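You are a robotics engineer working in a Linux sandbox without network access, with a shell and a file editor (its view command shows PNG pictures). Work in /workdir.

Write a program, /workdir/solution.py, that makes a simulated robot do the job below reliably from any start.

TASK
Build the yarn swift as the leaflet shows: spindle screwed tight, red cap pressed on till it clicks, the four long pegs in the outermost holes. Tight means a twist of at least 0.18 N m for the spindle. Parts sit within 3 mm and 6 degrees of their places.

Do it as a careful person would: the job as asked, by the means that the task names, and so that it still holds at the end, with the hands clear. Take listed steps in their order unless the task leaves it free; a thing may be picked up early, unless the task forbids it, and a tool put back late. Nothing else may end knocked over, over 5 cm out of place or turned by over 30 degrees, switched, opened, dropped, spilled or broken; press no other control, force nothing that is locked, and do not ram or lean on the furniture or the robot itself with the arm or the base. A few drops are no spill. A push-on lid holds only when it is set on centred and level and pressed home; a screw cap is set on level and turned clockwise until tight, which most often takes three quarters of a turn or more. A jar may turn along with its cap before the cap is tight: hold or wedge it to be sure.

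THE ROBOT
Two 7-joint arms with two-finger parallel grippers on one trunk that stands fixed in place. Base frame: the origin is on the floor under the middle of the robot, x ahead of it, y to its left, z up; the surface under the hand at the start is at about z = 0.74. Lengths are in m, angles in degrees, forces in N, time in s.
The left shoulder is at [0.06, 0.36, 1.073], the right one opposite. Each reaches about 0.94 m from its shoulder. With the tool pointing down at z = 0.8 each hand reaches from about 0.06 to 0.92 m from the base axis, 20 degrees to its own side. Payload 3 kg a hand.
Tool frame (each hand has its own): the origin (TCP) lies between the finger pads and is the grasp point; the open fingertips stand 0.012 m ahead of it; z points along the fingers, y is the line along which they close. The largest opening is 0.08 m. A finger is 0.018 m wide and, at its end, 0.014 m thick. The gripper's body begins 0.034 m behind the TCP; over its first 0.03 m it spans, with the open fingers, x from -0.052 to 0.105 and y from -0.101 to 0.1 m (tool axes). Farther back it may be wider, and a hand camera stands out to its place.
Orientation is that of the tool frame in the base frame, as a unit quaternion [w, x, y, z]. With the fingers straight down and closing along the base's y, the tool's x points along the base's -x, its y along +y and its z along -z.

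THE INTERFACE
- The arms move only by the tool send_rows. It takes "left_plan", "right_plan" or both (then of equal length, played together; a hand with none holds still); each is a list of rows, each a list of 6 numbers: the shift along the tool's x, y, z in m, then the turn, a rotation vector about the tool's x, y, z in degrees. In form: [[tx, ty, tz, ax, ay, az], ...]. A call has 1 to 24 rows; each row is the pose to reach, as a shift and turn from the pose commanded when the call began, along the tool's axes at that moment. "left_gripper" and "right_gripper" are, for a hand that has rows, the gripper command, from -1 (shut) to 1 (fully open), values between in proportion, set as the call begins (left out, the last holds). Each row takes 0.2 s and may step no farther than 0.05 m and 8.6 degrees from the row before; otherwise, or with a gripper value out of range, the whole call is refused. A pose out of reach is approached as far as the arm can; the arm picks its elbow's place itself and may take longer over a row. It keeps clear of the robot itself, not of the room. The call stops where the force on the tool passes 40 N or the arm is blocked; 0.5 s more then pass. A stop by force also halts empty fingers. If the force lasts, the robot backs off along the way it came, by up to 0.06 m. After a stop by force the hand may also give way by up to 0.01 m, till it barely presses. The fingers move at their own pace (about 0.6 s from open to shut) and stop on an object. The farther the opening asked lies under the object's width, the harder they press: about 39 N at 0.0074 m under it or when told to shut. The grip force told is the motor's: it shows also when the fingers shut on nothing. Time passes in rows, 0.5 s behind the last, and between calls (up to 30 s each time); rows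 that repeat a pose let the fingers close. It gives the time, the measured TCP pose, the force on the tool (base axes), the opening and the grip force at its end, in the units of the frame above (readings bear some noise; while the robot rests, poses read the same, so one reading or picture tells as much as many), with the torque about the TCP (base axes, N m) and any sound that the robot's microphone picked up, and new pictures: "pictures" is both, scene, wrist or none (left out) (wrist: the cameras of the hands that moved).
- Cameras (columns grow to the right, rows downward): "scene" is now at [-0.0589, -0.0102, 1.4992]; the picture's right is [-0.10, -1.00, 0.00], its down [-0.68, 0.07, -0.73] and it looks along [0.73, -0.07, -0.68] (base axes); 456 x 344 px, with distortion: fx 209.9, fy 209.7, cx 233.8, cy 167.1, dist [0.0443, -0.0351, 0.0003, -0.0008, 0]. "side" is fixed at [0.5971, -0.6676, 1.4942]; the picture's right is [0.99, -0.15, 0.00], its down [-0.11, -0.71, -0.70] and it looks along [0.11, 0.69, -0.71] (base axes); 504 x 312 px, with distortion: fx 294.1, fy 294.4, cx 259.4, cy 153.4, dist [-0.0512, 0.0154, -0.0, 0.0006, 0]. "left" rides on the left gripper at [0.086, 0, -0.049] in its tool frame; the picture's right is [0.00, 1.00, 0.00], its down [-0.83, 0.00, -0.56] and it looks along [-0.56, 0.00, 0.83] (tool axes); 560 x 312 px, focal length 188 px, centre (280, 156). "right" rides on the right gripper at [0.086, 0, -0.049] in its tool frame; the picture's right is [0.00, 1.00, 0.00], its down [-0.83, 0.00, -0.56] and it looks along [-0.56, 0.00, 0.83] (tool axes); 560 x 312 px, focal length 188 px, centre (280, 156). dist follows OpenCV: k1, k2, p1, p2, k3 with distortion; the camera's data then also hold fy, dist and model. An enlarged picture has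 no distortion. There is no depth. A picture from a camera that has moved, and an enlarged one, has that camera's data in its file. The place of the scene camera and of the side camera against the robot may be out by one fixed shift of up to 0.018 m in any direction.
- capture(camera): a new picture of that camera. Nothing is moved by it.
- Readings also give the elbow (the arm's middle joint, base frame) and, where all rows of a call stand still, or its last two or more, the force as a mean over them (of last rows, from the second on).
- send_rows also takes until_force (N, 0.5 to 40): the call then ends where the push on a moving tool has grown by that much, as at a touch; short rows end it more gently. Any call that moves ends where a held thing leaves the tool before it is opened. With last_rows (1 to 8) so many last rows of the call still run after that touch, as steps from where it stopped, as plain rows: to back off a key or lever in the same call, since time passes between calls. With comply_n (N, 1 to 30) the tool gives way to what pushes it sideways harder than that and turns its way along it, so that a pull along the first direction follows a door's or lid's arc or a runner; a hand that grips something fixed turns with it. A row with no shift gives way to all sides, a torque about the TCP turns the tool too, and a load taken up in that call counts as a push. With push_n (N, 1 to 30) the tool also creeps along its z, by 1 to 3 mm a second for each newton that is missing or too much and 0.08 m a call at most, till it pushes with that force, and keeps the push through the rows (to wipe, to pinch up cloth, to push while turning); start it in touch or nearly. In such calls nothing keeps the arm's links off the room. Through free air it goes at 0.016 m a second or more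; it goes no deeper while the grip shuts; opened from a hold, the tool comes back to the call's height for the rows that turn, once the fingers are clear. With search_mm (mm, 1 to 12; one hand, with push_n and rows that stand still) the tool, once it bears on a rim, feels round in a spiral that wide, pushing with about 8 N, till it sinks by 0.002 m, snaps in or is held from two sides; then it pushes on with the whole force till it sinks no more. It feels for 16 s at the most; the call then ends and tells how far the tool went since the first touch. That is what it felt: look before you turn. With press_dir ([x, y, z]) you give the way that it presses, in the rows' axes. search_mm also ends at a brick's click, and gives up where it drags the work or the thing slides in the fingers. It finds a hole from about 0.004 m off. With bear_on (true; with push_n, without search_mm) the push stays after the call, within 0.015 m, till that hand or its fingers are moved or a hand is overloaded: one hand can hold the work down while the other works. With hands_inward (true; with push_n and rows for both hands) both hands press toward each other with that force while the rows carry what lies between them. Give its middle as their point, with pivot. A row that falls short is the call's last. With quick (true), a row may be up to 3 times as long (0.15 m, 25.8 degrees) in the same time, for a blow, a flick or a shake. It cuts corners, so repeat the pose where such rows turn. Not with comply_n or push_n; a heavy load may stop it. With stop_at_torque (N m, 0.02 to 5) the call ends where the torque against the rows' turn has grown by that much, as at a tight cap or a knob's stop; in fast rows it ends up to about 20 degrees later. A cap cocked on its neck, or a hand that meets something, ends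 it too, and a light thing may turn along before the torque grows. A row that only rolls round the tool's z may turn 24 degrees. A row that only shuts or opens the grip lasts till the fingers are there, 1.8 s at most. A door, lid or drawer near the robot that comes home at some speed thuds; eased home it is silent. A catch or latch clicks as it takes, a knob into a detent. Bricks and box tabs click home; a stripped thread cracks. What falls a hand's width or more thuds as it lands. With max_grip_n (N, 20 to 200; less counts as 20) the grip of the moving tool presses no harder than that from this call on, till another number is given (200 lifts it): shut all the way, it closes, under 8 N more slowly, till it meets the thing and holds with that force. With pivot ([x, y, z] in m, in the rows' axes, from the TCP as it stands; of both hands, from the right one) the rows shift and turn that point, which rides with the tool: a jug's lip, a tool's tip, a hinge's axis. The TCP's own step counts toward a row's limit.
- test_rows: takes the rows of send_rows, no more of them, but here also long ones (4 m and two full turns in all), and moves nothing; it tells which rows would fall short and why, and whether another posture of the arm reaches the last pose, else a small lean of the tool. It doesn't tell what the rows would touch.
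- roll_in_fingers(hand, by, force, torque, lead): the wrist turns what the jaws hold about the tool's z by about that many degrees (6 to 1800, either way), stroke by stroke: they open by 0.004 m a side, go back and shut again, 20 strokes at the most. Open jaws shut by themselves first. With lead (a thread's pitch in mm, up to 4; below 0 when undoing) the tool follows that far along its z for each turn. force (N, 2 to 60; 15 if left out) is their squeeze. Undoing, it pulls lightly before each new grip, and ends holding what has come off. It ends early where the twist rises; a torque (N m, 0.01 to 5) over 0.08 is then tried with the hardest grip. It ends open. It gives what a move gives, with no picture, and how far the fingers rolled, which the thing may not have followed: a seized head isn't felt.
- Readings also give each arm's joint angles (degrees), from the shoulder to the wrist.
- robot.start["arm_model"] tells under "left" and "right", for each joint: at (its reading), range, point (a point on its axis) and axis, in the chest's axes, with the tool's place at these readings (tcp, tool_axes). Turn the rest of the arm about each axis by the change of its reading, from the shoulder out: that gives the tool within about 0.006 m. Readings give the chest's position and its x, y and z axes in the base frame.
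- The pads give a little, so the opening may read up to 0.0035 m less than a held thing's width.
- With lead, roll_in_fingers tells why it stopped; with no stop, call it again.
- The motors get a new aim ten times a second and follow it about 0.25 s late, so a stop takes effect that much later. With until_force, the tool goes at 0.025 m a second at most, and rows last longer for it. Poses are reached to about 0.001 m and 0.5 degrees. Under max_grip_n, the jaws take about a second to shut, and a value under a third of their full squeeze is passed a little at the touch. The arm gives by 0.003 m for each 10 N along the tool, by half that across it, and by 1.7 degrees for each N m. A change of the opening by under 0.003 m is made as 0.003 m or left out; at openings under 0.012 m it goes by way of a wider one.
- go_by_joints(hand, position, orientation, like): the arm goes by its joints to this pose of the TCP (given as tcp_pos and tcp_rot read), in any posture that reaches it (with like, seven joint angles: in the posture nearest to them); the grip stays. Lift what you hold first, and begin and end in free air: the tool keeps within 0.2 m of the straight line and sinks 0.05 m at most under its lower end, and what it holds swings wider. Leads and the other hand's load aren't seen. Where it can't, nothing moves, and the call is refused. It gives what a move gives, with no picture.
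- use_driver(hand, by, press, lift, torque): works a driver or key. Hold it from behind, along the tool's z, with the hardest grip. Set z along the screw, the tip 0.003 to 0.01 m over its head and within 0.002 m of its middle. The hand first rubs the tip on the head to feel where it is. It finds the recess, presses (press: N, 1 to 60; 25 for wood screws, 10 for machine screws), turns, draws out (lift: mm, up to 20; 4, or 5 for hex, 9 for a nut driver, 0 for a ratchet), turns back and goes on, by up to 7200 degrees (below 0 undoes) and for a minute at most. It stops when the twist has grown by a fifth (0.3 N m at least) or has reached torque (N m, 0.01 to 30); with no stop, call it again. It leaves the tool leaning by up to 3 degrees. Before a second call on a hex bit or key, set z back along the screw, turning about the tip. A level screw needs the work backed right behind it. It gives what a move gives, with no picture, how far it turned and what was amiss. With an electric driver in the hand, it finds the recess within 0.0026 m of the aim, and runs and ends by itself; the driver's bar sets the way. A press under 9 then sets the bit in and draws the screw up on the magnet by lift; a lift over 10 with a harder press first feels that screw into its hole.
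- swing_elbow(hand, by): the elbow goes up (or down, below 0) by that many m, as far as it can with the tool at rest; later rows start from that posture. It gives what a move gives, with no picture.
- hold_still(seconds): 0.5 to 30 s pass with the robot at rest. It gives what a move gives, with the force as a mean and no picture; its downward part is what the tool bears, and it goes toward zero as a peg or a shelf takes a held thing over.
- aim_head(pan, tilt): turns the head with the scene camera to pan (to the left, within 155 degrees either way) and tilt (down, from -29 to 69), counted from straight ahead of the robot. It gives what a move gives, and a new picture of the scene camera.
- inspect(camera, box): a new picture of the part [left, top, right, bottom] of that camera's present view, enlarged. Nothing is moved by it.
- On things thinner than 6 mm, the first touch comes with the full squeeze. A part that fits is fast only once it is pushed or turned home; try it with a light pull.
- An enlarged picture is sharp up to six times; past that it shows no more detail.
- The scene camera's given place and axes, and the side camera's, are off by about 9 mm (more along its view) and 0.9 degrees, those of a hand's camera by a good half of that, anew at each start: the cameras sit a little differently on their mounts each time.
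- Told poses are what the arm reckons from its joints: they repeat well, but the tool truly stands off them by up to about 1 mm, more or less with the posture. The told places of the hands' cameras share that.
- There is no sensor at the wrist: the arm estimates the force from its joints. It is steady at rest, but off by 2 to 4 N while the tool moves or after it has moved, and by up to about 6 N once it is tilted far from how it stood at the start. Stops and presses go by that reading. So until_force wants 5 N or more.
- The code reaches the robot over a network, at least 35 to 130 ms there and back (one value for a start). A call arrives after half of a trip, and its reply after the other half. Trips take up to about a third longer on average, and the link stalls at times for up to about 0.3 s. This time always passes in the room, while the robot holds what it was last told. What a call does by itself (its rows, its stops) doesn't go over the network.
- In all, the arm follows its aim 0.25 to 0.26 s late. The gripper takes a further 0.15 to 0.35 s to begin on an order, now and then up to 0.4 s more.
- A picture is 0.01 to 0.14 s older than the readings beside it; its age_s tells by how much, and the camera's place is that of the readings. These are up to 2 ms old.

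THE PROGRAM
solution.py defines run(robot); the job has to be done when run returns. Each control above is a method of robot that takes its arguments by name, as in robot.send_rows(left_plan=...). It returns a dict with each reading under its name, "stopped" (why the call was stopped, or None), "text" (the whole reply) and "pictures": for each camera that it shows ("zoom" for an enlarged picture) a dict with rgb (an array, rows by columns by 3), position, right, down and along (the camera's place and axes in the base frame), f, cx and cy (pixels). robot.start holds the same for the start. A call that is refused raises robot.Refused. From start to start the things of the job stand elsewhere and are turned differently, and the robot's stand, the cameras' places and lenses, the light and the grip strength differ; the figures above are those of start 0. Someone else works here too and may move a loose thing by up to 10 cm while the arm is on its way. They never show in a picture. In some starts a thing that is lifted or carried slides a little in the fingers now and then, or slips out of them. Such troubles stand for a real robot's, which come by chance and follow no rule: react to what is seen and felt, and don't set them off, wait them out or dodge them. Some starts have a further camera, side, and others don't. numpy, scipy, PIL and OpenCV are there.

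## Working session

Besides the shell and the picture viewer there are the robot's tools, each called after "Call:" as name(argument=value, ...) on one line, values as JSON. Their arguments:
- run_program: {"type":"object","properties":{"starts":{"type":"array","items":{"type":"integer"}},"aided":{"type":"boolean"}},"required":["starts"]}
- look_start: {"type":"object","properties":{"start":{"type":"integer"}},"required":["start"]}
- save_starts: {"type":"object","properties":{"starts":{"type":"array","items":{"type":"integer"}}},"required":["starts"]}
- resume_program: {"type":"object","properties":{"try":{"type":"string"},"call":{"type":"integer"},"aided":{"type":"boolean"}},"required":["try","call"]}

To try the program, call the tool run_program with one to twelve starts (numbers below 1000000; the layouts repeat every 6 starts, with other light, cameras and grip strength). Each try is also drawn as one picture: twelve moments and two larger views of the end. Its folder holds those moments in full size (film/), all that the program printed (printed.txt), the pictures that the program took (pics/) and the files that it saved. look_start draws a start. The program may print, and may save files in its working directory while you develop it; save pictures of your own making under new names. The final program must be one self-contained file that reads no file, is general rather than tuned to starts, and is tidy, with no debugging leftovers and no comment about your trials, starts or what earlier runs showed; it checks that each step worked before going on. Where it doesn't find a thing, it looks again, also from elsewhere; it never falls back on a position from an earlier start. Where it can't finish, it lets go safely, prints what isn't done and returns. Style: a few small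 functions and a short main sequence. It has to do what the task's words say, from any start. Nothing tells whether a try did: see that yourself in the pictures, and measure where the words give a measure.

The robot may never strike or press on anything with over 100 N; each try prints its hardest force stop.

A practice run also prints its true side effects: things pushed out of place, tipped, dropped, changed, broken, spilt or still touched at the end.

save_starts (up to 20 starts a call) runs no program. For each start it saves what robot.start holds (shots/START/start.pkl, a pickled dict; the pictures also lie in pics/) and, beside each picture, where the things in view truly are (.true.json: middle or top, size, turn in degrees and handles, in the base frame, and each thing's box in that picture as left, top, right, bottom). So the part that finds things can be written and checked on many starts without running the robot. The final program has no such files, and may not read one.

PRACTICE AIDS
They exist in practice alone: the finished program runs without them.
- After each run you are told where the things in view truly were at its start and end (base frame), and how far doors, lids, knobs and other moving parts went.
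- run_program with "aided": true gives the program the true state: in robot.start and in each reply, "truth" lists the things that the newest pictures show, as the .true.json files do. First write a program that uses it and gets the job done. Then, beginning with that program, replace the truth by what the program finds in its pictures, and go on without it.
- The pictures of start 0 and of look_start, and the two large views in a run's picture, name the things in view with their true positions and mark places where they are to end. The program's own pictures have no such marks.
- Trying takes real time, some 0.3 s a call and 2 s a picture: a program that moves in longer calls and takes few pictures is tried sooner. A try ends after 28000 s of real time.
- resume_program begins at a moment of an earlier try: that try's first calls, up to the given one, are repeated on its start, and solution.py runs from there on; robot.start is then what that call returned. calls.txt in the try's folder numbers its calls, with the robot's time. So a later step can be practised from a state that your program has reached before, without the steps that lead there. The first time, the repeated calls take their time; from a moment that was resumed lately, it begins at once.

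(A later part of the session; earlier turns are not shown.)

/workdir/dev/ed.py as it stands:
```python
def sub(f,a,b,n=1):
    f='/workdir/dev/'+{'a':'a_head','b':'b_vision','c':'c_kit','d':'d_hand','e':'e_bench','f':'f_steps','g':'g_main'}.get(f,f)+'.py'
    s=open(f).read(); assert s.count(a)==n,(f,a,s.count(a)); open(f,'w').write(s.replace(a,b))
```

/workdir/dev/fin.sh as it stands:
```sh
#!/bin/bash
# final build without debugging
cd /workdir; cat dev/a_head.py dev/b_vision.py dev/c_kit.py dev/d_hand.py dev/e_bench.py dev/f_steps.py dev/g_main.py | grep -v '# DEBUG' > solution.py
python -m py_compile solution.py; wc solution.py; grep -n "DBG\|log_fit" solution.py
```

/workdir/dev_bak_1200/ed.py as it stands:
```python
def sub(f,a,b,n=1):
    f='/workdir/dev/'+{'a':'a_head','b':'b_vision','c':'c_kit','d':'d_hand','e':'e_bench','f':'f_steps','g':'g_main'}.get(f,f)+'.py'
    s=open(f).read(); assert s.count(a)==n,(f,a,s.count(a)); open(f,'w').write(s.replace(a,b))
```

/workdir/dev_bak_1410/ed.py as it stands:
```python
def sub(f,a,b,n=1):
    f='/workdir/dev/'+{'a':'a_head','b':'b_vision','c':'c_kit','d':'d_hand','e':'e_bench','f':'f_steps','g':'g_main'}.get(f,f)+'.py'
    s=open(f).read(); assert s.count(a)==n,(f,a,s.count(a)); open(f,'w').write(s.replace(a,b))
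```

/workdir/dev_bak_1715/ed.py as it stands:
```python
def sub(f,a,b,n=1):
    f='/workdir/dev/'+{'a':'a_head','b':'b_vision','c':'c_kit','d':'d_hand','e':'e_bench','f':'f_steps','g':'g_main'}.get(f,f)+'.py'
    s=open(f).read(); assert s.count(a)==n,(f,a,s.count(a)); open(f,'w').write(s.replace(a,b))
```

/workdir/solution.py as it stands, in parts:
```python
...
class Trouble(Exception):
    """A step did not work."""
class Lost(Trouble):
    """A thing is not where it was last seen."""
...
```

```bash
cd /workdir; cat dev/f_steps.py dev/g_main.py
```

```text
# ---------------------------------------------------------------- moving parts about

def drag(bench, part):
    """Draws a part to where it can be gripped, with the shut fingers on its top; gives whether there was a way."""
    def serves(way):
        swept = np.vstack([hull + way * share for share in (0.25, 0.5, 0.75, 1)])
        return (bench.clearance(swept, [part]) > min(room, 0.01) and swept[:, 0].min() > bench.edge
                and bench.choose(part, part.pose.moved(way), loose_grips(part), (), 0.012)[0])

    hull = part.pose(part.hull)
    room = bench.clearance(hull, [part]) - 2 * MM
    ways = [towards(yaw) * length for length in (0.03, 0.06, 0.09) for yaw in range(0, 360, 30)]
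    tops = [vec(*part.pose((x, 0, part.size[2] / 2))[:2], hull[:, 2].max() + 5 * MM)
            for x in ((0,) if part.is_round else (0.035, -0.035, 0.07, -0.07, 0.1, -0.1))]
    axes = [tool(side, tilt) for tilt in (0, 15, 30, 40) for side in range(0, 360, 15)]
    touches = [part.pose.inverse() * Pose(top - R[:, 2] * 0.012, R) for top in tops for R in axes]
    if not bench.choose(part, part.pose, touches, (), shut=True)[0]:
        return False
    for way in filter(serves, ways):
        hand, touch = bench.choose(part, part.pose, touches, [part.pose.moved(way)], shut=True)
        if hand:
            bench.make_way(hand)
            bench.travel(hand, (part.pose * touch).moved(Z * HOVER), 0.04)
            bench.sight(hand, part, 10)
            hand.jaws(0)
            hand.approach(part.pose * touch)
            hand.press(8)
            hand.slide(hand.pose.moved(way), 8)
            hand.rise(HOVER, step=0.01)
            bench.find(part)
            return True
    return False


def shift(bench, part, goal):
    """Moves a part to another place on the table."""
    hand = take(bench, part, loose_grips(part), [goal])
    hand.rise(0.015, step=0.005)
    bench.travel(hand, goal.moved(Z * 0.015) * hand.grasp.inverse())
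    bench.check_load(hand)
    hand.carry(goal, step=2 * MM, until_force=8)
    bench.release(hand)
    part.pose = goal
    bench.sight(hand, part, 10)


def spin(bench, angle):
    """Turns the arms on the spindle."""
    def arc(arm, grip):
        return [arm.pose.moved(0, Z * a) * grip for a in np.linspace(0, angle, 2 + int(abs(angle) / 4))]

    ways = [(hand, arm, grip) for grip in bar_grips((100,), (0, 15, -15)) for arm in (bench.dark, bench.pale)
            for hand in reversed(bench.hands) if not hand.load and bench.admits(hand, arm.pose * grip, arm)
            and all(hand.reaches(pose.moved(pose.p / 50)) for pose in arc(arm, grip))]
    if not ways:
        raise Trouble("no way to turn the arms")
    hand, arm, grip = ways[0]
    bench.make_way(hand)
    bench.travel(hand, (arm.pose * grip).moved(Z * HOVER), 0.042)
    bench.sight(hand, arm, 4, 8)
    bench.close_on(hand, arm, grip)
    hand.follow(arc(arm, arm.pose.inverse() * hand.pose), until_force=12)
    bench.place(arm, flat(*arm.pose.p, (hand.pose * grip.inverse()).yaw))
    hand.jaws(0.042)
    hand.rise(HOVER, step=0.02)
    bench.sight(hand, arm, 4, 5)


def take(bench, part, grips, goals):
    """Grips a part; one that lies awkwardly is first drawn to a free place."""
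    def serves(place):
        return (bench.clearance(place(part.hull), [part]) > 0.03 and bench.choose(part, place, grips, goals, 0.015)[0]
                and bench.choose(part, part.pose, loose_grips(part), [place])[0])

    def within_reach(grips, goals=()):
        return bench.holding(part) or bench.choose(part, part.pose, grips, goals)[0]

    for _ in range(4):
        if within_reach(grips, goals) or within_reach(loose_grips(part)):
            break
        if not drag(bench, part) and bench.pale.built and norm(part.middle - bench.pale.middle) < 0.33:
            spin(bench, 25)
    else:
        raise Lost(part, "lies where no hand can grip it")
    if not within_reach(grips, goals):
        spins = (0,) if part.is_round and part.pose.lean < 45 else (0, 45, -45, 90, -90, 135, -135, 180)
        places = (part.levelled(part.pose, point, a) for point in bench.points_near(part.middle) for a in spins)
        place = next(filter(serves, places), None)
        if not place:
            raise Trouble(f"no room to grip the {part.name}")
        shift(bench, part, place)
    return bench.pick(part, grips, goals)


def stand_up(bench, part):
    """Brings a round part that fell over upright: a peg between the fingers, any other on the table."""
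    def way(point, yaw):
        """The tool's poses with the part's foot on the table: tilted back as far as it goes, and upright."""
        start = part.laid(point, yaw, lean)
        return start * hand.grasp.inverse(), Pose(start.p + Z * (height + 8 * MM), tool(yaw + 180))

    share, tilt = (0.8, 45) if part is bench.spindle else (0.75, 40) if part.is_slim else (0.5, 40)
    hand = take(bench, part, fallen_grips(part, (share,), (tilt,)), ())
    hand.rise(0.03, step=0.005)
    bench.check_load(hand)
    hull, height = hand.grasp.inverse()(gripper_hull(hand.opening)), hand.grasp.inverse()(Z * 8 * MM)[2]
    lean = next(a for a in range(0, 180, 3) if part.laid(Z * 0, 0, a)(hull)[:, 2].min() > 2 * MM)
    for point in bench.points_near(part.middle):
        start, end = way(point, heading(point - hand.shoulder) + 135 * hand.sign + 180)
        if all(bench.admits(hand, pose.moved(Z * 2 * MM), part, 0.02) for pose in (start, end)):
            break
    else:
        raise Trouble(f"no room to stand the {part.name} up")
    bench.travel(hand, start.moved(Z * 8 * MM))
    hand.move(start, step=2 * MM, until_force=8)
    if part not in bench.rotor:
        bench.release(hand)
        return bench.find(part)
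    hand.press(12)
    hand.slide(end, 12)
    hand.relax()
    hand.grasp = hand.pose.inverse() * flat(*hand.pose.p[:2], TABLE, part.pose.yaw)
    hand.rise(0.03, step=0.005)
    bench.check_load(hand)


def set_upright(bench, part):
    """Sees to it that a round part is upright, wherever it is."""
    for _ in range(3):
        if part.pose.lean > 45:
            stand_up(bench, part)
    if part.pose.lean > 45:
        raise Trouble(f"the {part.name} lies on its side")


# ---------------------------------------------------------------- joining parts

SHAFT = 81.5


def over(part, z, yaw=0):
    """The place on a part's axis, z mm over the table."""
    return flat(*part.pose((0, 0, part.size[2]))[:2], TABLE + z * MM, yaw)


def on_shaft(part):
    """A stacked part's outline together with the shaft."""
    bottom = (part.pose.p[2] - TABLE) / MM
    return part.outline if part.name == "spindle" else with_shaft(part.outline, part.size[2] / MM + 1, SHAFT - bottom)


def aim(bench, hand, target, seats, entry, **look):
    """Sees the load and its target from one place, beside the way in, then brings the load over its seat."""
    def effort(seat):
        tcp = seat.moved(Z * entry) * hand.grasp.inverse()
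        cramped = sum(not bench.admits(hand, tcp, part, margin) for margin in (0, 0.012))
        return abs(hand.side(tcp) - hand.side(hand.pose)) + 400 * cramped

    part = hand.load
    hand.rise(max(0.025, seats()[0].p[2] + entry + 0.01 - part.pose.p[2]), step=0.005)
    bench.make_way(hand)
    for height in (0.03, 0.01):
        tcp = min(seats(), key=effort) * hand.grasp.inverse()
        asides = [-0.027 * X] if part.is_round else [0.06 * Y, -0.06 * Y]
        poses = [tcp.moved(turn(Z * hand.side(tcp)) @ aside + Z * (entry + height)) for aside in asides]
        bench.travel(hand, next(filter(hand.reaches, poses), poses[-1]))
        bench.check_load(hand)
    centre, reach = seats()[0].p, min(75, target.blocks[:, 0].max() / MM + 6)
    points = np.vstack([centre + Z * entry, flat(*centre[:2], target.pose.p[2])(circle(reach, 0)[:, :3] * MM)])
    bench.sight(hand, target, 6 if target.is_round else 12, points=points, **look)
    part.seat = min(seats(), key=lambda seat: abs(wrap(seat.yaw - part.pose.yaw)))
    if effort(part.seat) > 800:
        raise Trouble(f"the {part.name} sits badly in the fingers")
    hand.carry(part.seat.moved(Z * (entry + 0.005)), step=0.02)


def lower(hand, edges, stop=0):
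    """Brings the load down past the edges at these heights, to `stop` over its seat."""
    if not hand.ease(hand.load.seat, edges, stop):
        hand.carry(hand.load.seat.moved(Z * (edges[0] + 0.018)), step=4 * MM)
        raise Trouble(f"the {hand.load.name} does not go down")


def let_go(bench, hand):
    """Releases the load and checks that it sits in its seat."""
    part = hand.load
    bench.release(hand)
    part.pose = part.seat
    lean = part.play if part.is_round else 2
    bench.sight(hand, part, 6, spread=(5, 5, 3, lean, lean, 3))
    if not bench.seated(part):
        raise Trouble(f"the {part.name} does not sit in its place")


# ---------------------------------------------------------------- the feet and the spindle

TIGHT = 0.18
# The cross foot's way into the lap, as shifts (mm) and tilts about its middle (degrees): each notch
# takes hold of the other foot with one wall first and draws it into line.
LAP = [(42, 3, 30, 0, 10), (42, 3, 20, 0, 10), (42, -2, 20, 0, 10), (42, -9, 16.5, 0, 0), (42, -9, 13, 4, 0),
       (2.5, -9, 10, 4, 0), (-2, -9, 9.8, 4, 0), (-9, -9, 8, 0, 0), (-9, -9, 0, 0, 0)]


def park(bench, arm):
    """Lays an arm aside, along the table's edge, to clear the middle."""
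    places = [flat(bench.edge + x, y, TABLE, 90) for y in (-0.44, -0.5, 0.5) for x in np.arange(0.04, 0.2, 0.005)]
    free = [p for p in places if bench.clearance(p(arm.hull), [arm]) > 0.034]
    if not free:
        raise Trouble(f"no room for the {arm.name}")
    if bench.holding(arm) or norm(free[0].p - arm.pose.p) > 0.02:
        shift(bench, arm, nearer_way(free[0], arm.pose))


def set_foot(bench):
    """Brings the foot to a place that both hands reach and where the arms can swing."""
    def room(place):
        feet = np.vstack([place(bench.foot.hull), (place * flat(0, 0, 0, 90))(bench.cross.hull)])
        arms = place(circle(230, 55)[:, :3] * MM)
        return min(bench.clearance(feet, [bench.foot]), bench.clearance(arms) + 0.01, 0.025)

    places = [flat(bench.edge + x, y, TABLE, 90) for x in (0.14, 0.16, 0.18) for y in (-0.03, -0.06, 0, -0.09, 0.03)]
    shift(bench, bench.foot, nearer_way(max(places, key=room), bench.foot.pose))
    bench.foot.built = True


def cross_feet(bench, cross):
    def seats():
        return both_ways(flat(*bench.foot.pose.p[:2], TABLE, bench.foot.pose.yaw + 90))

    hand = take(bench, cross, bar_grips((35,), (0, 10, -10, 20)), seats())
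    aim(bench, hand, bench.foot, seats, 0.02)
    way = max(both_ways(cross.seat), key=lambda way: (way.inverse() * cross.seat * hand.grasp.inverse()).p[0])
    poses = [way * Pose(vec(x, y, z) * MM, turn((roll, pitch, 0))) * way.inverse() * cross.seat
             for x, y, z, pitch, roll in LAP]
    hand.carry(poses[0])
    for pose in poses[1:]:
        if not hand.approach(pose * hand.grasp.inverse(), 1.5 * MM, 2 * MM):
            break
    if cross.pose.p[2] > TABLE + 3 * MM:
        hand.rise(0.025, step=4 * MM)
        raise Trouble("the cross foot does not go into the lap")
    bench.place(bench.foot, flat(*poses[-1].p, bench.foot.pose.yaw))
    let_go(bench, hand)


def set_spindle(bench, spindle):
    def seats():
        return any_way(over(bench.cross, 10))

    set_upright(bench, spindle)
    hand = bench.pick(spindle, round_grips(spindle, 56, (0,)), seats())
    aim(bench, hand, bench.cross, seats, 0.01)
    lower(hand, (0.01,))
    hand.load, spindle.tray, spindle.built = None, None, True


def wind(hand, shaft):
    """Turns the spindle by its shaft until it is down and the fingers begin to slide on it."""
    for _ in range(12):
        hand.jaws(0.02)
        hand.move(Pose(shaft, tool(hand.mid_side(hand.pose) + 140)), step=0.01, spin=8.4)
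        hand.jaws(0)
        hand.press(15)
        height = hand.pose.p[2]
        hand.press(15, 270, 48)
        sunk = height - hand.pose.p[2]
        print("   stroke", "%.1f" % (sunk / MM), hand.pose.p)  # DEBUG
        hand.relax()
        if sunk > 3.5 * MM:
            break
    hand.jaws(0.05)


def tighten(bench, hand, push):
    """Twists the spindle by its collar while pressing the feet on the table; gives whether it is tight."""
    cross, radius, spin = bench.cross, 0.015, 30
    grip = Pose((*cross.pose.p[:2], TABLE + 0.042), tool(heading(cross.pose.p - hand.shoulder) + 10 * hand.sign, 40))
    hand.rise(0.06)
    bench.travel(hand, grip.moved(Z * 0.06))
    bench.sight(hand, cross, 8, 45)
    before = cross.pose.yaw
    hand.move(grip.moved((cross.pose.p - grip.p) * (1, 1, 0)), step=0.005, until_force=10)
    hand.jaws(0)
    hand.press(push)
    height = hand.pose.p[2]
    hand.press(push, spin, 12)
    sunk = height - hand.pose.p[2]
    hand.relax()
    hand.jaws(0.05)
    hand.rise(0.06)
    bench.sight(hand, cross, 8, spin + 2)
    # Pads that slide round the collar slide down it too, in the ratio of the twisting force to the push.
    twist = radius * push * radius * np.radians(spin) / sunk if sunk > MM else 0
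    print("   feet turned %.1f sunk %.1f twist %.2f" % (wrap(before - cross.pose.yaw), sunk / MM, twist))  # DEBUG
    return twist > 1.2 * TIGHT or wrap(before - cross.pose.yaw) > 4


def screw_spindle(bench):
    spindle = bench.spindle
    hand = min(bench.hands, key=lambda hand: norm(hand.pose.p - spindle.pose.p))
    spindle.pose = over(spindle, 2)
    for push in (10, 8, 10, 6):
        if hand.opening > 0.02:
            bench.make_way(hand)
            bench.travel(hand, Pose(spindle.pose.p + Z * 0.115, tool(hand.mid_side(spindle.pose) + 140)), 0.05)
            bench.sight(hand, bench.cross, 8)
        wind(hand, vec(*spindle.pose.p[:2], TABLE + 0.062))
        if tighten(bench, hand, push):
            bench.sight(hand, spindle, 3, spread=(1, 1, 6, 0.5, 0.5, 3))
            height, spindle.pose = spindle.pose.p[2] - TABLE, over(spindle, 2)
            if height < 5 * MM:
                return
    raise Trouble("the spindle does not get tight")


# ---------------------------------------------------------------- the stack on the spindle

def stack_ring(bench, ring, below, z):
    def seats():
        return any_way(over(below, z))

    def free(gap):
        return bench.admits(hand, ring.seat.moved(Z * gap) * hand.grasp.inverse(), ring, 0)

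    set_upright(bench, ring)
    entry = (SHAFT - z) * MM
    grips = round_grips(ring, ring.size[2] / 2 / MM, (25, 10, 0), (7, 9, 11))
    hand = take(bench, ring, grips, [seat.moved(Z * entry) for seat in seats()])
    aim(bench, hand, below, seats, entry, outline=on_shaft(below))
    lower(hand, (entry,), next(filter(free, np.arange(0.5, 12) * MM), 0.008))
    let_go(bench, hand)


def stack_arm(bench, arm, below, along, angle):
    def seats():
        return both_ways(over(below, 51, along.pose.yaw + angle))

    entry = (SHAFT - 51) * MM
    hand = take(bench, arm, bar_grips((30,), (0, 10, -10, 20)), [seat.moved(Z * entry) for seat in seats()])
    aim(bench, hand, below, seats, entry, outline=on_shaft(below))
    lower(hand, (entry,) if below.is_round else (entry - 0.008, 0.008))
    let_go(bench, hand)


def clicked(bench):
    """Whether the cap has been heard to snap on, and not to pop off since."""
    heard = " ".join(bench.sounds)
    return heard.rfind("snap") > heard.rfind("pop")


def press_cap(bench):
    def seats():
        return any_way(over(bench.pale, 73))

    cap, entry = bench.cap, (SHAFT - 73) * MM
    if not clicked(bench):
        cap.built = False
        set_upright(bench, cap)
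        hand = take(bench, cap, round_grips(cap, 15, (0,)), [seat.moved(Z * entry) for seat in seats()])
        aim(bench, hand, bench.pale, seats, entry, outline=on_shaft(bench.pale))
        for tries in range(10):
            hand.carry(cap.seat.moved(Z * (entry + MM) + sidestep(tries)), step=2 * MM)
            hand.press(12 + tries / 2, rows=6)
            print("   cap", tries, "%.1f" % ((cap.pose.p[2] - cap.seat.p[2]) / MM), hand.force)  # DEBUG
            if cap.pose.p[2] - cap.seat.p[2] < entry / 2:
                break
            hand.rise(4 * MM)
        for force in (20, 28) if cap.pose.p[2] - cap.seat.p[2] < entry / 2 else ():
            if not clicked(bench):
                hand.press(force, rows=6)
        if not clicked(bench):
            hand.rise(0.02, step=4 * MM)
            raise Trouble("the red cap does not click")
        bench.release(hand)
    cap.pose, cap.tray, cap.built = cap.seat, None, True


# ---------------------------------------------------------------- the pegs

def socket(arm, radius):
    """The stretch of an arm round one of its holes."""
    def outline(eye):
        edges = arm.outline(eye + X * radius) - vec(radius, 0, 0, 0, 0, 0)
        return edges[np.abs(edges[:, 0]) < 50]

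    hole = Thing(f"hole in the {arm.name}", (40, 30, 16), arm.colours, outline)
    hole.pose, hole.whole = arm.pose * Pose(X * radius * MM), arm
    return hole


def peg_in(bench, hole):
    return next((p for p in bench.rotor if p.is_round and p.built and norm(p.pose.p - hole.pose.p) < 0.03), None)


def brace(bench, hand, hole):
    """Sets the hand's shut fingers just over this end of an arm, or over its peg, so that it cannot rise."""
    def pose():
        poses = (Pose(part.pose(Z * part.size[2]) + Z * 0.0135, tool(hole.pose.yaw + side)) for side in (0, 180))
        return min(poses, key=lambda pose: abs(hand.side(pose) - hand.mid_side(pose)))

    part = peg_in(bench, hole) or hole
    bench.make_way(hand)
    bench.travel(hand, pose().moved(Z * 0.05), 0.05)
    bench.sight(hand, part, 8, 2, (9, 9, 1, 2, 2, 3))
    hand.jaws(0)
    hand.move(pose().moved(Z * 0.008))
    hand.move(pose(), step=0.002)
    bench.helper = hand


def push_home(hand, helper):
    """Pushes the peg into its hole in small steps, while the helper keeps the arm level."""
    seat, stop, free = hand.load.seat, helper.pose.moved(-Z * MM), hand.force[2]
    log = []  # DEBUG
    for _ in range(30):
        height, push = hand.load.pose.p[2] - seat.p[2], hand.force[2] - free
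        log.append("%.0f:%.0f" % (height / MM, push))  # DEBUG
        if push > (28 if height > 0 else 16) or height < -7 * MM:
            break
        hand.carry(seat.moved(Z * (height - 2.5 * MM)))
        helper.move(stop)
    print("   push", *log)  # DEBUG
    for _ in range(8):
        if hand.force[2] - free > 5:
            hand.rise(1.5 * MM)
            helper.rise(1.5 * MM)
    if height > MM:
        hand.rise(0.02, step=4 * MM)
    helper.rise(0.03, step=4 * MM)
    if height > MM:
        raise Trouble(f"the {hand.load.name} does not go into its hole")


def set_peg(bench, peg, places):
    """Pushes the peg into the nearest of these holes that is still free."""
    def seats():
        return [seat for seat in any_way(flat(*hole.pose(Z * 2 * MM)))
                if abs((seat * hand.grasp.inverse()).R[:, 1] @ hole.pose.R[:, 0]) < 0.1]

    def bearing(place):
        return wrap(heading(socket(*place).pose.p - bench.dark.pose.p) - 90 * hand.sign)

    set_upright(bench, peg)
    hand = bench.holding(peg) or bench.nearest(peg.pose.p)
    begun = peg.seat and not hand.load and norm(peg.pose.p - peg.seat.p) < 0.014
    arm, radius = min((p for p in places if not peg_in(bench, socket(*p))), key=lambda p: abs(bearing(p)))
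    if abs(bearing((arm, radius))) > 22 and not begun:
        spin(bench, -bearing((arm, radius)))
    brace(bench, bench.other(hand), socket(arm, -np.sign(radius) * 210))
    hole = socket(arm, radius)
    bench.pick(peg, round_grips(peg, peg.size[2] / MM - 16, (0, 15, 30)), any_way(hole.pose.moved(Z * 0.03)))
    if begun:
        peg.seat = flat(*peg.pose.p[:2], peg.seat.p[2], peg.pose.yaw)
    else:
        aim(bench, hand, hole, seats, 0.014, spread=(9, 9, 3, 1, 1, 3))
    bench.helper = None
    push_home(hand, bench.other(hand))
    let_go(bench, hand)


def set_skein_pegs(bench):
    """Sets the long pegs in the outermost holes; one that fell over comes last."""
    holes = [(arm, radius) for arm in (bench.dark, bench.pale) for radius in (210, -210)]
    while loose := [peg for peg in bench.pegs if not bench.seated(peg)]:
        set_peg(bench, min(loose, key=lambda peg: (not bench.holding(peg), peg.pose.lean > 20)), holes)


def set_arms(bench):
    """Turns the arms to halfway between the feet."""
    for _ in range(3):
        angle = wrap(bench.foot.pose.yaw + 45 - bench.dark.pose.yaw, 180)
        if abs(angle) < 3:
            return
        spin(bench, angle)


# ---------------------------------------------------------------- the job

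def plan(b):
    """The steps in the leaflet's order: name, function, arguments."""
    return [("clear the pale arm away", park, b.pale), ("clear the dark arm away", park, b.dark),
            ("swift foot", set_foot), ("cross foot", cross_feet, b.cross),
            ("spindle set in", set_spindle, b.spindle), ("spindle tight", screw_spindle),
            ("spacer ring", stack_ring, b.spacer, b.spindle, 36),
            ("bearing washer", stack_ring, b.bearing, b.spacer, 46),
            ("dark arm", stack_arm, b.dark, b.bearing, b.foot, 45),
            ("pale arm", stack_arm, b.pale, b.dark, b.dark, 90),
            ("top washer", stack_ring, b.washer, b.pale, 67), ("red cap", press_cap),
            ("skein pegs", set_skein_pegs),
            ("yarn end peg", set_peg, b.blue, [(b.pale, 75), (b.pale, -75)]),
            ("red cap still on", press_cap), ("arms between the feet", set_arms)]


def recover(bench, regrip):
    """Looks over the table, then closely at the swift and at all that went astray."""
    bench.helper = None
    for hand in bench.hands if regrip else ():
        bench.put_back(hand)
    bench.survey()
    swift = [thing for thing in (bench.dark, bench.cross, bench.foot) if thing.built][:1]
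    for thing in swift + [thing for thing in bench.things if thing.astray and thing not in swift]:
        bench.find(thing)
        thing.astray = False


def attempt(bench, name, step, *arguments, tries=8):
    """Does a step; after a mishap it looks how things stand and starts the step anew. Gives whether it worked."""
    for number in range(tries):
        try:
            if number or not bench.surveys:
                recover(bench, regrip=number % 2 == 0)
            if not (arguments and bench.seated(arguments[0])):
                step(bench, *arguments)
            return True
        except (Trouble, bench.hands[0].robot.Refused) as trouble:
            print(f"{name}: {trouble}")
            checkpoint(bench, "%s%d" % ("trouble", DBG['calls']))  # DEBUG
    return False


def withdraw(bench):
    """Lets go of whatever is still held and takes both hands clear."""
    bench.helper = None
    for hand in bench.hands:
        for action in (bench.put_back, bench.set_down, bench.retire):
            with suppress(Trouble, hand.robot.Refused):
                action(hand)


def run(robot):
    bench = Bench(robot)
    steps = plan(bench)
    while steps and attempt(bench, *steps[0]):
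        steps.pop(0)
    withdraw(bench)
    print("Not done: " + ", ".join(step[0] for step in steps) if steps else "The swift is built.")
```

```bash
cd /workdir; python - <<'E'
exec(open('/workdir/dev/ed.py').read())
sub('f','''raise Trouble(f"the {part.name} does not sit in its place")''','''raise Lost(part, "does not sit in its place")''')
E
dev/fin.sh; awk 'length>120' solution.py | wc -l; python -m pyflakes solution.py 2>&1 | head; grep -n "print(" solution.py; cp solution.py cand_v2.py; md5sum solution.py
```

```text
 1641  9851 76826 solution.py
0
python3.13: No module named pyflakes
1622:            print(f"{name}: {trouble}")
1641:    print("Not done: " + ", ".join(step[0] for step in steps) if steps else "The swift is built.")
5aa9c54a7576bd146e091475d9678349  solution.py
```

```bash
cd /workdir; md5sum solution.py cand_v2.py final_v1.py; ls runs | tail -3; grep -n "does not sit in its place" solution.py; python - <<'E'
import ast,re
src=open('/workdir/solution.py').read()
t=ast.parse(src)
names=[n.name for n in ast.walk(t) if isinstance(n,(ast.FunctionDef,ast.ClassDef))]+[x.id for n in t.body if isinstance(n,ast.Assign) for x in ast.walk(n.targets[0]) if isinstance(x,ast.Name)]
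for n in set(names):
    if len(re.findall(r'\b'+n+r'\b',src))<2: print('unused',n)
E
```

```text
5aa9c54a7576bd146e091475d9678349  solution.py
5aa9c54a7576bd146e091475d9678349  cand_v2.py
fb1d6a4d26b094f3dfee1089dba714dc  final_v1.py
072_start46
073_start48
074_start48
1304:        raise Lost(part, "does not sit in its place")
unused run
unused __mul__
unused __call__
```

Call:
run_program(starts=[52,53,54,55,56,57])

```text
start 52: the program ran to its end; ended at 2057 s after 1113 calls; force stops 0; side effects: none; picture: runs/075_start52/film.png
truly, at the start (base frame, m): swift foot middle [0.823, -0.053, 0.75], turned -99.0 degrees; cross foot middle [0.89, 0.205, 0.75], turned 1.0 degrees; spacer ring middle [0.846, -0.272, 0.777], turned -96.0 degrees; bearing washer middle [0.84, -0.336, 0.774], turned -96.0 degrees; top washer middle [0.834, -0.391, 0.774], turned -96.0 degrees; dark swift arm middle [0.68, -0.06, 0.748], turned -90.0 degrees; pale swift arm middle [0.622, -0.028, 0.748], turned -93.0 degrees; skein peg middle [0.66, 0.312, 0.798], turned -91.0 degrees; skein peg middle [0.705, 0.311, 0.798], turned -91.0 degrees; skein peg middle [0.75, 0.31, 0.798], turned -91.0 degrees; skein peg middle [0.795, 0.309, 0.798], turned -91.0 degrees; yarn end peg middle [0.615, 0.312, 0.773], turned -91.0 degrees; spindle middle [0.775, -0.279, 0.786], turned -96.0 degrees; spindle cap middle [0.767, -0.359, 0.776], turned -96.0 degrees; parts board middle [0.806, -0.323, 0.758], turned -96.0 degrees
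truly, at the end (base frame, m): swift foot middle [0.683, -0.026, 0.75], turned -100.0 degrees; cross foot middle [0.683, -0.026, 0.75], turned -10.0 degrees; spacer ring middle [0.683, -0.026, 0.781], turned -83.0 degrees; bearing washer middle [0.683, -0.026, 0.788], turned 54.0 degrees; top washer middle [0.683, -0.026, 0.809], turned 66.0 degrees; dark swift arm middle [0.683, -0.026, 0.799], turned -57.0 degrees; pale swift arm middle [0.683, -0.026, 0.799], turned -146.0 degrees; skein peg middle [0.797, -0.202, 0.845], turned -142.0 degrees; skein peg middle [0.508, -0.142, 0.845], turned 130.0 degrees; skein peg middle [0.57, 0.15, 0.845], turned 30.0 degrees; skein peg middle [0.858, 0.09, 0.845], turned -48.0 degrees; yarn end peg middle [0.745, 0.015, 0.82], turned -59.0 degrees; spindle middle [0.683, -0.026, 0.782], turned -110.0 degrees; spindle cap middle [0.683, -0.026, 0.825], turned -104.0 degrees; peg holder middle [0.705, 0.311, 0.75], turned -91.0 degrees; parts board middle [0.806, -0.323, 0.758], turned -96.0 degrees
clear the dark arm away: the dark arm slipped out of the fingers
pale arm: the pale arm does not go down
top washer: the top washer slipped out of the fingers
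top washer: the top washer slipped out of the fingers
top washer: the top washer lies where no hand can grip it
top washer: the top washer lies where no hand can grip it
The swift is built.

start 53: the program ran to its end; ended at 1371 s after 803 calls; force stops 0; side effects: none; picture: runs/075_start53/film.png
truly, at the start (base frame, m): swift foot middle [0.769, -0.048, 0.75], turned -91.0 degrees; cross foot middle [0.85, 0.182, 0.75], turned 1.0 degrees; spacer ring middle [0.822, -0.296, 0.777], turned -60.0 degrees; bearing washer middle [0.855, -0.352, 0.774], turned -60.0 degrees; top washer middle [0.883, -0.399, 0.774], turned -60.0 degrees; dark swift arm middle [0.664, -0.003, 0.748], turned -89.0 degrees; pale swift arm middle [0.601, -0.059, 0.748], turned -88.0 degrees; skein peg middle [0.766, 0.336, 0.798], turned -102.0 degrees; skein peg middle [0.81, 0.326, 0.798], turned -102.0 degrees; skein peg middle [0.854, 0.317, 0.798], turned -102.0 degrees; skein peg middle [0.898, 0.307, 0.798], turned -102.0 degrees; yarn end peg middle [0.722, 0.345, 0.773], turned -102.0 degrees; spindle middle [0.769, -0.344, 0.786], turned -60.0 degrees; spindle cap middle [0.809, -0.413, 0.776], turned -60.0 degrees
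truly, at the end (base frame, m): swift foot middle [0.68, -0.021, 0.75], turned -104.0 degrees; cross foot middle [0.68, -0.021, 0.75], turned -14.0 degrees; spacer ring middle [0.679, -0.021, 0.781], turned -53.0 degrees; bearing washer middle [0.68, -0.022, 0.788], turned 35.0 degrees; top washer middle [0.68, -0.021, 0.809], turned 116.0 degrees; dark swift arm middle [0.68, -0.021, 0.799], turned 122.0 degrees; pale swift arm middle [0.68, -0.021, 0.799], turned -148.0 degrees; skein peg middle [0.79, -0.2, 0.845], turned -158.0 degrees; skein peg middle [0.502, -0.134, 0.845], turned 113.0 degrees; skein peg middle [0.57, 0.157, 0.845], turned 21.0 degrees; skein peg middle [0.857, 0.091, 0.845], turned -70.0 degrees; yarn end peg middle [0.742, 0.019, 0.82], turned -68.0 degrees; spindle middle [0.68, -0.021, 0.782], turned -80.0 degrees; spindle cap middle [0.68, -0.021, 0.825], turned -56.0 degrees; parts board middle [0.819, -0.361, 0.758], turned -60.0 degrees; peg holder middle [0.81, 0.326, 0.75], turned -102.0 degrees
The swift is built.

start 54: the program ran to its end; ended at 1361 s after 829 calls; force stops 0; side effects: none; picture: runs/075_start54/film.png
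truly, at the start (base frame, m): swift foot middle [0.806, -0.067, 0.75], turned -117.0 degrees; cross foot middle [0.804, 0.177, 0.75], turned 2.0 degrees; spacer ring middle [0.867, -0.288, 0.777], turned -92.0 degrees; bearing washer middle [0.865, -0.353, 0.774], turned -92.0 degrees; top washer middle [0.864, -0.408, 0.774], turned -92.0 degrees; dark swift arm middle [0.678, -0.097, 0.748], turned -90.0 degrees; pale swift arm middle [0.594, -0.103, 0.748], turned -88.0 degrees; skein peg middle [0.757, 0.283, 0.798], turned -87.0 degrees; skein peg middle [0.802, 0.285, 0.798], turned -87.0 degrees; skein peg middle [0.847, 0.287, 0.798], turned -87.0 degrees; skein peg middle [0.892, 0.289, 0.798], turned -87.0 degrees; yarn end peg middle [0.712, 0.281, 0.773], turned -87.0 degrees; spindle middle [0.796, -0.301, 0.786], turned -92.0 degrees; spindle cap middle [0.794, -0.381, 0.776], turned -92.0 degrees; peg holder middle [0.802, 0.285, 0.75], turned -87.0 degrees
truly, at the end (base frame, m): swift foot middle [0.686, -0.018, 0.75], turned -92.0 degrees; cross foot middle [0.686, -0.018, 0.75], turned -2.0 degrees; spacer ring middle [0.685, -0.018, 0.781], turned -77.0 degrees; bearing washer middle [0.686, -0.018, 0.788], turned 13.0 degrees; top washer middle [0.686, -0.018, 0.809], turned 87.0 degrees; dark swift arm middle [0.686, -0.018, 0.799], turned 133.0 degrees; pale swift arm middle [0.686, -0.018, 0.799], turned -137.0 degrees; skein peg middle [0.828, -0.173, 0.845], turned -125.0 degrees; skein peg middle [0.533, -0.162, 0.845], turned 147.0 degrees; skein peg middle [0.544, 0.136, 0.845], turned 57.0 degrees; skein peg middle [0.838, 0.126, 0.845], turned -32.0 degrees; yarn end peg middle [0.74, 0.033, 0.82], turned -58.0 degrees; spindle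 middle [0.686, -0.018, 0.782], turned -96.0 degrees; spindle cap middle [0.686, -0.018, 0.825], turned -90.0 degrees; parts board middle [0.83, -0.342, 0.758], turned -92.0 degrees; peg holder middle [0.802, 0.286, 0.75], turned -87.0 degrees
The swift is built.

start 55: the program ran to its end; ended at 1334 s after 777 calls; force stops 0; side effects: none; picture: runs/075_start55/film.png
truly, at the start (base frame, m): swift foot middle [0.769, -0.037, 0.75], turned -95.0 degrees; cross foot middle [0.809, 0.166, 0.75], turned -3.0 degrees; spacer ring middle [0.865, -0.287, 0.777], turned -89.0 degrees; bearing washer middle [0.866, -0.352, 0.774], turned -89.0 degrees; top washer middle [0.867, -0.407, 0.774], turned -89.0 degrees; dark swift arm middle [0.681, -0.121, 0.748], turned -96.0 degrees; pale swift arm middle [0.571, -0.049, 0.748], turned -89.0 degrees; skein peg middle [0.721, 0.277, 0.798], turned -61.0 degrees; skein peg middle [0.76, 0.299, 0.798], turned -61.0 degrees; skein peg middle [0.8, 0.321, 0.798], turned -61.0 degrees; skein peg middle [0.839, 0.343, 0.798], turned -61.0 degrees; yarn end peg middle [0.682, 0.255, 0.773], turned -61.0 degrees; spindle middle [0.795, -0.303, 0.786], turned -89.0 degrees; spindle cap middle [0.797, -0.383, 0.776], turned -89.0 degrees; peg holder middle [0.76, 0.299, 0.75], turned -61.0 degrees; parts board middle [0.831, -0.342, 0.758], turned -89.0 degrees
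truly, at the end (base frame, m): swift foot middle [0.688, -0.018, 0.75], turned -103.0 degrees; cross foot middle [0.688, -0.018, 0.75], turned -13.0 degrees; spacer ring middle [0.688, -0.018, 0.781], turned -85.0 degrees; bearing washer middle [0.688, -0.018, 0.788], turned -93.0 degrees; top washer middle [0.688, -0.018, 0.809], turned -117.0 degrees; dark swift arm middle [0.688, -0.018, 0.799], turned -90.0 degrees; pale swift arm middle [0.688, -0.018, 0.799], turned 0.0 degrees; skein peg middle [0.691, 0.246, 0.767], turned 114.0 degrees; skein peg middle [0.76, 0.299, 0.798], turned -61.0 degrees; skein peg middle [0.8, 0.321, 0.798], turned -61.0 degrees; skein peg middle [0.839, 0.343, 0.798], turned -61.0 degrees; yarn end peg middle [0.682, 0.256, 0.773], turned -59.0 degrees; spindle middle [0.688, -0.018, 0.782], turned -109.0 degrees; spindle cap middle [0.688, -0.018, 0.825], turned -87.0 degrees; peg holder middle [0.76, 0.299, 0.75], turned -61.0 degrees; parts board middle [0.831, -0.342, 0.758], turned -89.0 degrees
spindle set in: the spindle slipped out of the fingers
skein pegs: the skein peg 1 is not seen where it should be
skein pegs: the skein peg 1 is not seen where it should be
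skein pegs: no way to grip the skein peg 1
skein pegs: no way to grip the skein peg 1
skein pegs: no way to grip the skein peg 1
skein pegs: no way to grip the skein peg 1
skein pegs: no way to grip the skein peg 1
skein pegs: no way to grip the skein peg 1
Not done: skein pegs, yarn end peg, red cap still on, arms between the feet

start 56: the program ran to its end; ended at 1381 s after 841 calls; force stops 0; side effects: none; picture: runs/075_start56/film.png
truly, at the start (base frame, m): swift foot middle [0.833, -0.005, 0.75], turned -64.0 degrees; cross foot middle [0.805, 0.184, 0.75], turned 7.0 degrees; spacer ring middle [0.837, -0.251, 0.777], turned -79.0 degrees; bearing washer middle [0.849, -0.314, 0.774], turned -79.0 degrees; top washer middle [0.86, -0.368, 0.774], turned -79.0 degrees; dark swift arm middle [0.666, -0.098, 0.748], turned -86.0 degrees; pale swift arm middle [0.592, -0.12, 0.748], turned -92.0 degrees; skein peg middle [0.767, 0.305, 0.798], turned -56.0 degrees; skein peg middle [0.804, 0.33, 0.798], turned -56.0 degrees; skein peg middle [0.842, 0.355, 0.798], turned -56.0 degrees; skein peg middle [0.879, 0.38, 0.798], turned -56.0 degrees; yarn end peg middle [0.729, 0.28, 0.773], turned -56.0 degrees; spindle middle [0.771, -0.278, 0.786], turned -79.0 degrees; spindle cap middle [0.786, -0.357, 0.776], turned -79.0 degrees; parts board middle [0.813, -0.311, 0.758], turned -79.0 degrees; peg holder middle [0.804, 0.33, 0.75], turned -56.0 degrees
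truly, at the end (base frame, m): swift foot middle [0.66, -0.038, 0.75], turned -95.0 degrees; cross foot middle [0.66, -0.038, 0.75], turned -5.0 degrees; spacer ring middle [0.66, -0.038, 0.781], turned -91.0 degrees; bearing washer middle [0.66, -0.038, 0.788], turned 131.0 degrees; top washer middle [0.66, -0.038, 0.809], turned -76.0 degrees; dark swift arm middle [0.66, -0.038, 0.799], turned -49.0 degrees; pale swift arm middle [0.66, -0.038, 0.799], turned 41.0 degrees; skein peg middle [0.523, 0.121, 0.845], turned 77.0 degrees; skein peg middle [0.502, -0.177, 0.845], turned 173.0 degrees; skein peg middle [0.797, -0.197, 0.845], turned -107.0 degrees; skein peg middle [0.818, 0.101, 0.845], turned -19.0 degrees; yarn end peg middle [0.716, 0.011, 0.82], turned -13.0 degrees; spindle middle [0.66, -0.038, 0.782], turned -84.0 degrees; spindle cap middle [0.66, -0.038, 0.825], turned -74.0 degrees; peg holder middle [0.804, 0.33, 0.75], turned -56.0 degrees; parts board middle [0.813, -0.311, 0.758], turned -79.0 degrees
The swift is built.

start 57: the program ran to its end; ended at 1382 s after 821 calls; force stops 0; side effects: none; picture: runs/075_start57/film.png
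truly, at the start (base frame, m): swift foot middle [0.815, 0.003, 0.75], turned -55.0 degrees; cross foot middle [0.802, 0.193, 0.75], turned 9.0 degrees; spacer ring middle [0.862, -0.242, 0.777], turned -100.0 degrees; bearing washer middle [0.851, -0.306, 0.774], turned -100.0 degrees; top washer middle [0.841, -0.36, 0.774], turned -100.0 degrees; dark swift arm middle [0.681, -0.11, 0.748], turned -89.0 degrees; pale swift arm middle [0.621, -0.006, 0.748], turned -90.0 degrees; skein peg middle [0.642, 0.313, 0.798], turned -100.0 degrees; skein peg middle [0.686, 0.305, 0.798], turned -100.0 degrees; skein peg middle [0.73, 0.297, 0.798], turned -100.0 degrees; skein peg middle [0.775, 0.289, 0.798], turned -100.0 degrees; yarn end peg middle [0.597, 0.321, 0.773], turned -100.0 degrees; spindle middle [0.79, -0.245, 0.786], turned -100.0 degrees; spindle cap middle [0.777, -0.324, 0.776], turned -100.0 degrees; peg holder middle [0.686, 0.305, 0.75], turned -100.0 degrees
truly, at the end (base frame, m): swift foot middle [0.681, 0.013, 0.75], turned -104.0 degrees; cross foot middle [0.681, 0.013, 0.75], turned -14.0 degrees; spacer ring middle [0.681, 0.013, 0.781], turned -88.0 degrees; bearing washer middle [0.681, 0.013, 0.788], turned -17.0 degrees; top washer middle [0.681, 0.013, 0.809], turned 83.0 degrees; dark swift arm middle [0.681, 0.013, 0.799], turned 123.0 degrees; pale swift arm middle [0.681, 0.013, 0.799], turned -147.0 degrees; skein peg middle [0.794, -0.164, 0.845], turned -158.0 degrees; skein peg middle [0.505, -0.103, 0.845], turned 113.0 degrees; skein peg middle [0.568, 0.189, 0.845], turned 20.0 degrees; skein peg middle [0.857, 0.128, 0.845], turned -63.0 degrees; yarn end peg middle [0.743, 0.053, 0.82], turned -72.0 degrees;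 spindle middle [0.681, 0.013, 0.782], turned -109.0 degrees; spindle cap middle [0.681, 0.013, 0.825], turned -97.0 degrees; peg holder middle [0.686, 0.305, 0.75], turned -100.0 degrees; parts board middle [0.818, -0.291, 0.758], turned -100.0 degrees
The swift is built.
```

View /workdir/runs/075_start55/film.png

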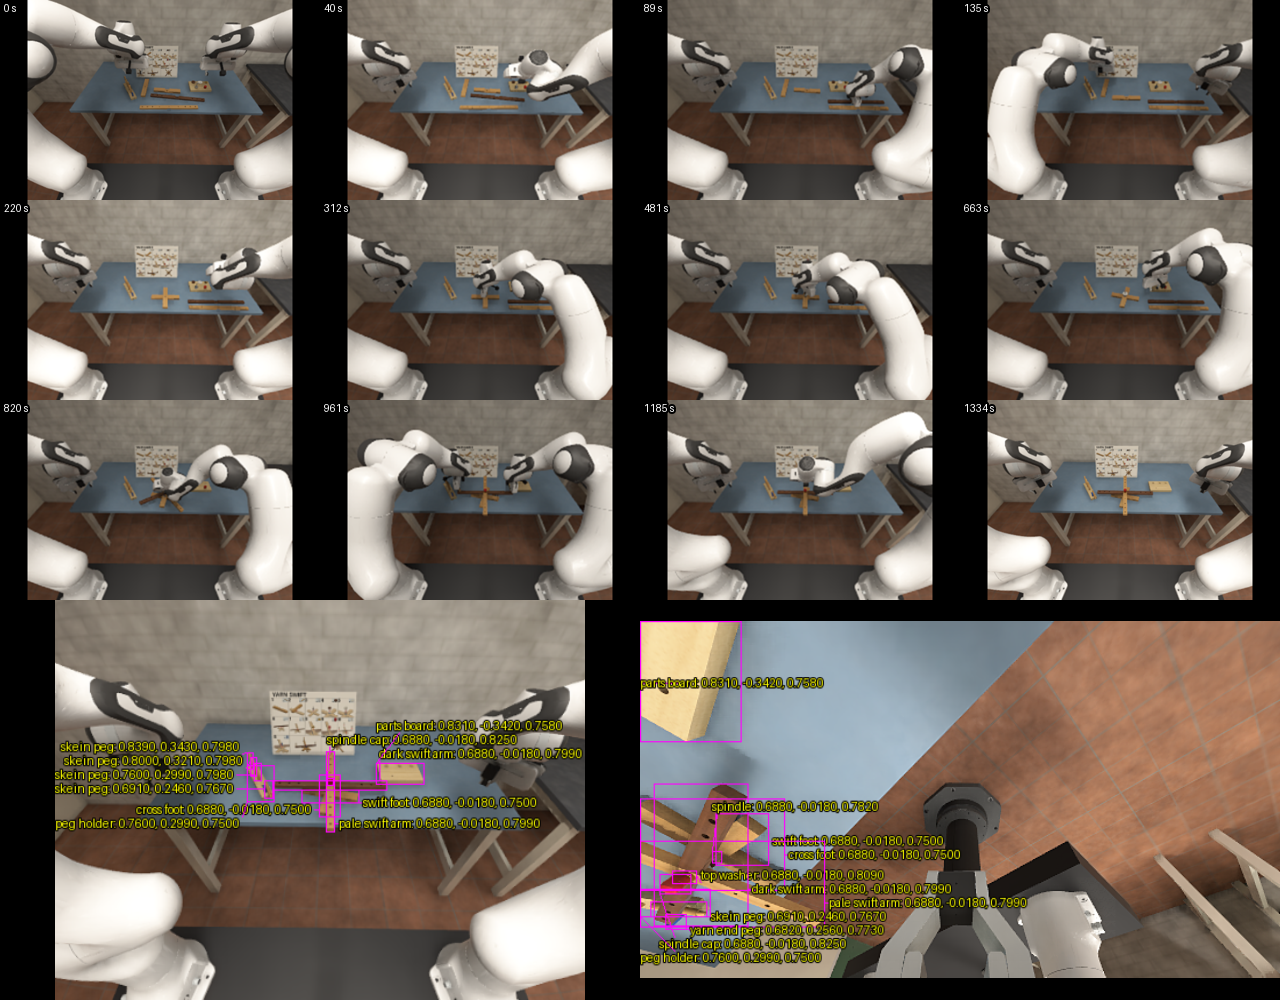

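```bash
cd /workdir; ls runs/075_start55; ls runs/075_start55/pics | grep png | tail -60 | tr '\n' ' '; echo; wc -l runs/075_start55/calls.txt; grep -n "heard\|stopp\|left the" runs/075_start55/calls.txt | cut -c1-260 | tail -30
```

```text
calls.txt
film
film.png
pics
printed.txt
solution.py
716_zoom.png 717_zoom.png 718_zoom.png 722_zoom.png 729_right.png 730_left.png 731_zoom.png 732_zoom.png 733_zoom.png 734_zoom.png 735_zoom.png 736_zoom.png 739_right.png 740_zoom.png 743_zoom.png 750_right.png 751_left.png 752_zoom.png 753_zoom.png 754_zoom.png 755_zoom.png 759_right.png 760_zoom.png 764_zoom.png 770_right.png 771_left.png 772_zoom.png 773_zoom.png 774_zoom.png 775_zoom.png 776_zoom.png 777_zoom.png 778_zoom.png 779_zoom.png 780_zoom.png 781_zoom.png 782_zoom.png 786_right.png 787_zoom.png 790_zoom.png 797_right.png 798_left.png 799_zoom.png 800_zoom.png 801_zoom.png 802_zoom.png 803_zoom.png 804_zoom.png 808_right.png 809_zoom.png 813_zoom.png 819_right.png 820_left.png 821_zoom.png 822_zoom.png 823_zoom.png 824_zoom.png 828_right.png 829_zoom.png 834_zoom.png 
777 runs/075_start55/calls.txt
```

```bash
cd /workdir; grep -n "" runs/075_start55/calls.txt | sed -n '1,3p'; awk 'NR>=575 && NR<=680' runs/075_start55/calls.txt | cut -c1-170
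```

```text
1:1 1.0 s send_rows
2:2 5.2 s send_rows
3:3 9.1 s send_rows
575 1001.8 s capture
576 1002.2 s inspect
577 1002.9 s inspect
578 1003.6 s inspect
579 1005.1 s inspect
580 1006.2 s inspect
581 1008.0 s inspect
582 1009.7 s inspect
583 1010.6 s inspect
584 1011.0 s inspect
585 1012.1 s inspect
586 1012.7 s inspect
587 1015.0 s send_rows
588 1015.0 s capture
589 1015.4 s inspect
590 1016.1 s inspect
591 1016.9 s inspect
592 1018.5 s inspect
593 1019.5 s inspect
594 1021.0 s inspect
595 1022.2 s inspect
596 1023.5 s inspect
597 1024.3 s inspect
598 1024.6 s inspect
599 1025.3 s inspect
600 1028.3 s send_rows
601 1028.3 s capture
602 1028.7 s inspect
603 1029.5 s inspect
604 1030.3 s inspect
605 1031.7 s inspect
606 1032.9 s inspect
607 1034.1 s inspect
608 1035.6 s inspect
609 1036.8 s inspect
610 1037.7 s inspect
611 1038.2 s inspect
612 1038.3 s inspect
613 1043.8 s send_rows
614 1045.8 s go_by_joints
615 1049.7 s send_rows
616 1052.5 s send_rows
617 1052.5 s inspect
618 1054.7 s send_rows
619 1055.9 s send_rows
620 1057.5 s send_rows
621 1061.8 s send_rows
622 1063.2 s send_rows
623 1063.2 s inspect
624 1068.7 s send_rows
625 1071.6 s send_rows
626 1071.7 s capture
627 1071.8 s capture
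628 1072.4 s inspect
629 1073.1 s inspect
630 1073.8 s inspect
631 1074.1 s inspect
632 1074.6 s inspect
633 1075.2 s inspect
634 1077.2 s inspect
635 1077.5 s inspect
636 1077.8 s inspect
637 1078.2 s inspect
638 1082.6 s send_rows
639 1084.9 s send_rows
640 1085.0 s capture
641 1085.5 s inspect
642 1091.1 s send_rows
643 1095.0 s send_rows
644 1095.1 s capture
645 1095.5 s inspect
646 1096.2 s inspect
647 1097.0 s inspect
648 1098.2 s inspect
649 1099.2 s inspect
650 1100.2 s inspect
651 1101.7 s inspect
652 1102.4 s inspect
653 1103.7 s inspect
654 1104.5 s inspect
655 1105.0 s inspect
656 1107.5 s send_rows
657 1107.6 s capture
658 1108.0 s inspect
659 1108.7 s inspect
660 1109.6 s inspect
661 1110.8 s inspect
662 1115.5 s send_rows
663 1119.5 s send_rows
664 1122.2 s send_rows
665 1122.3 s inspect
666 1124.5 s send_rows
667 1125.7 s send_rows
668 1127.3 s send_rows
669 1132.7 s send_rows
670 1136.6 s send_rows
671 1136.6 s capture
672 1136.7 s capture
673 1137.3 s inspect
674 1139.5 s inspect
675 1139.9 s inspect
676 1140.2 s inspect
677 1140.7 s inspect
678 1141.1 s inspect
679 1145.2 s send_rows
680 1148.3 s send_rows
```

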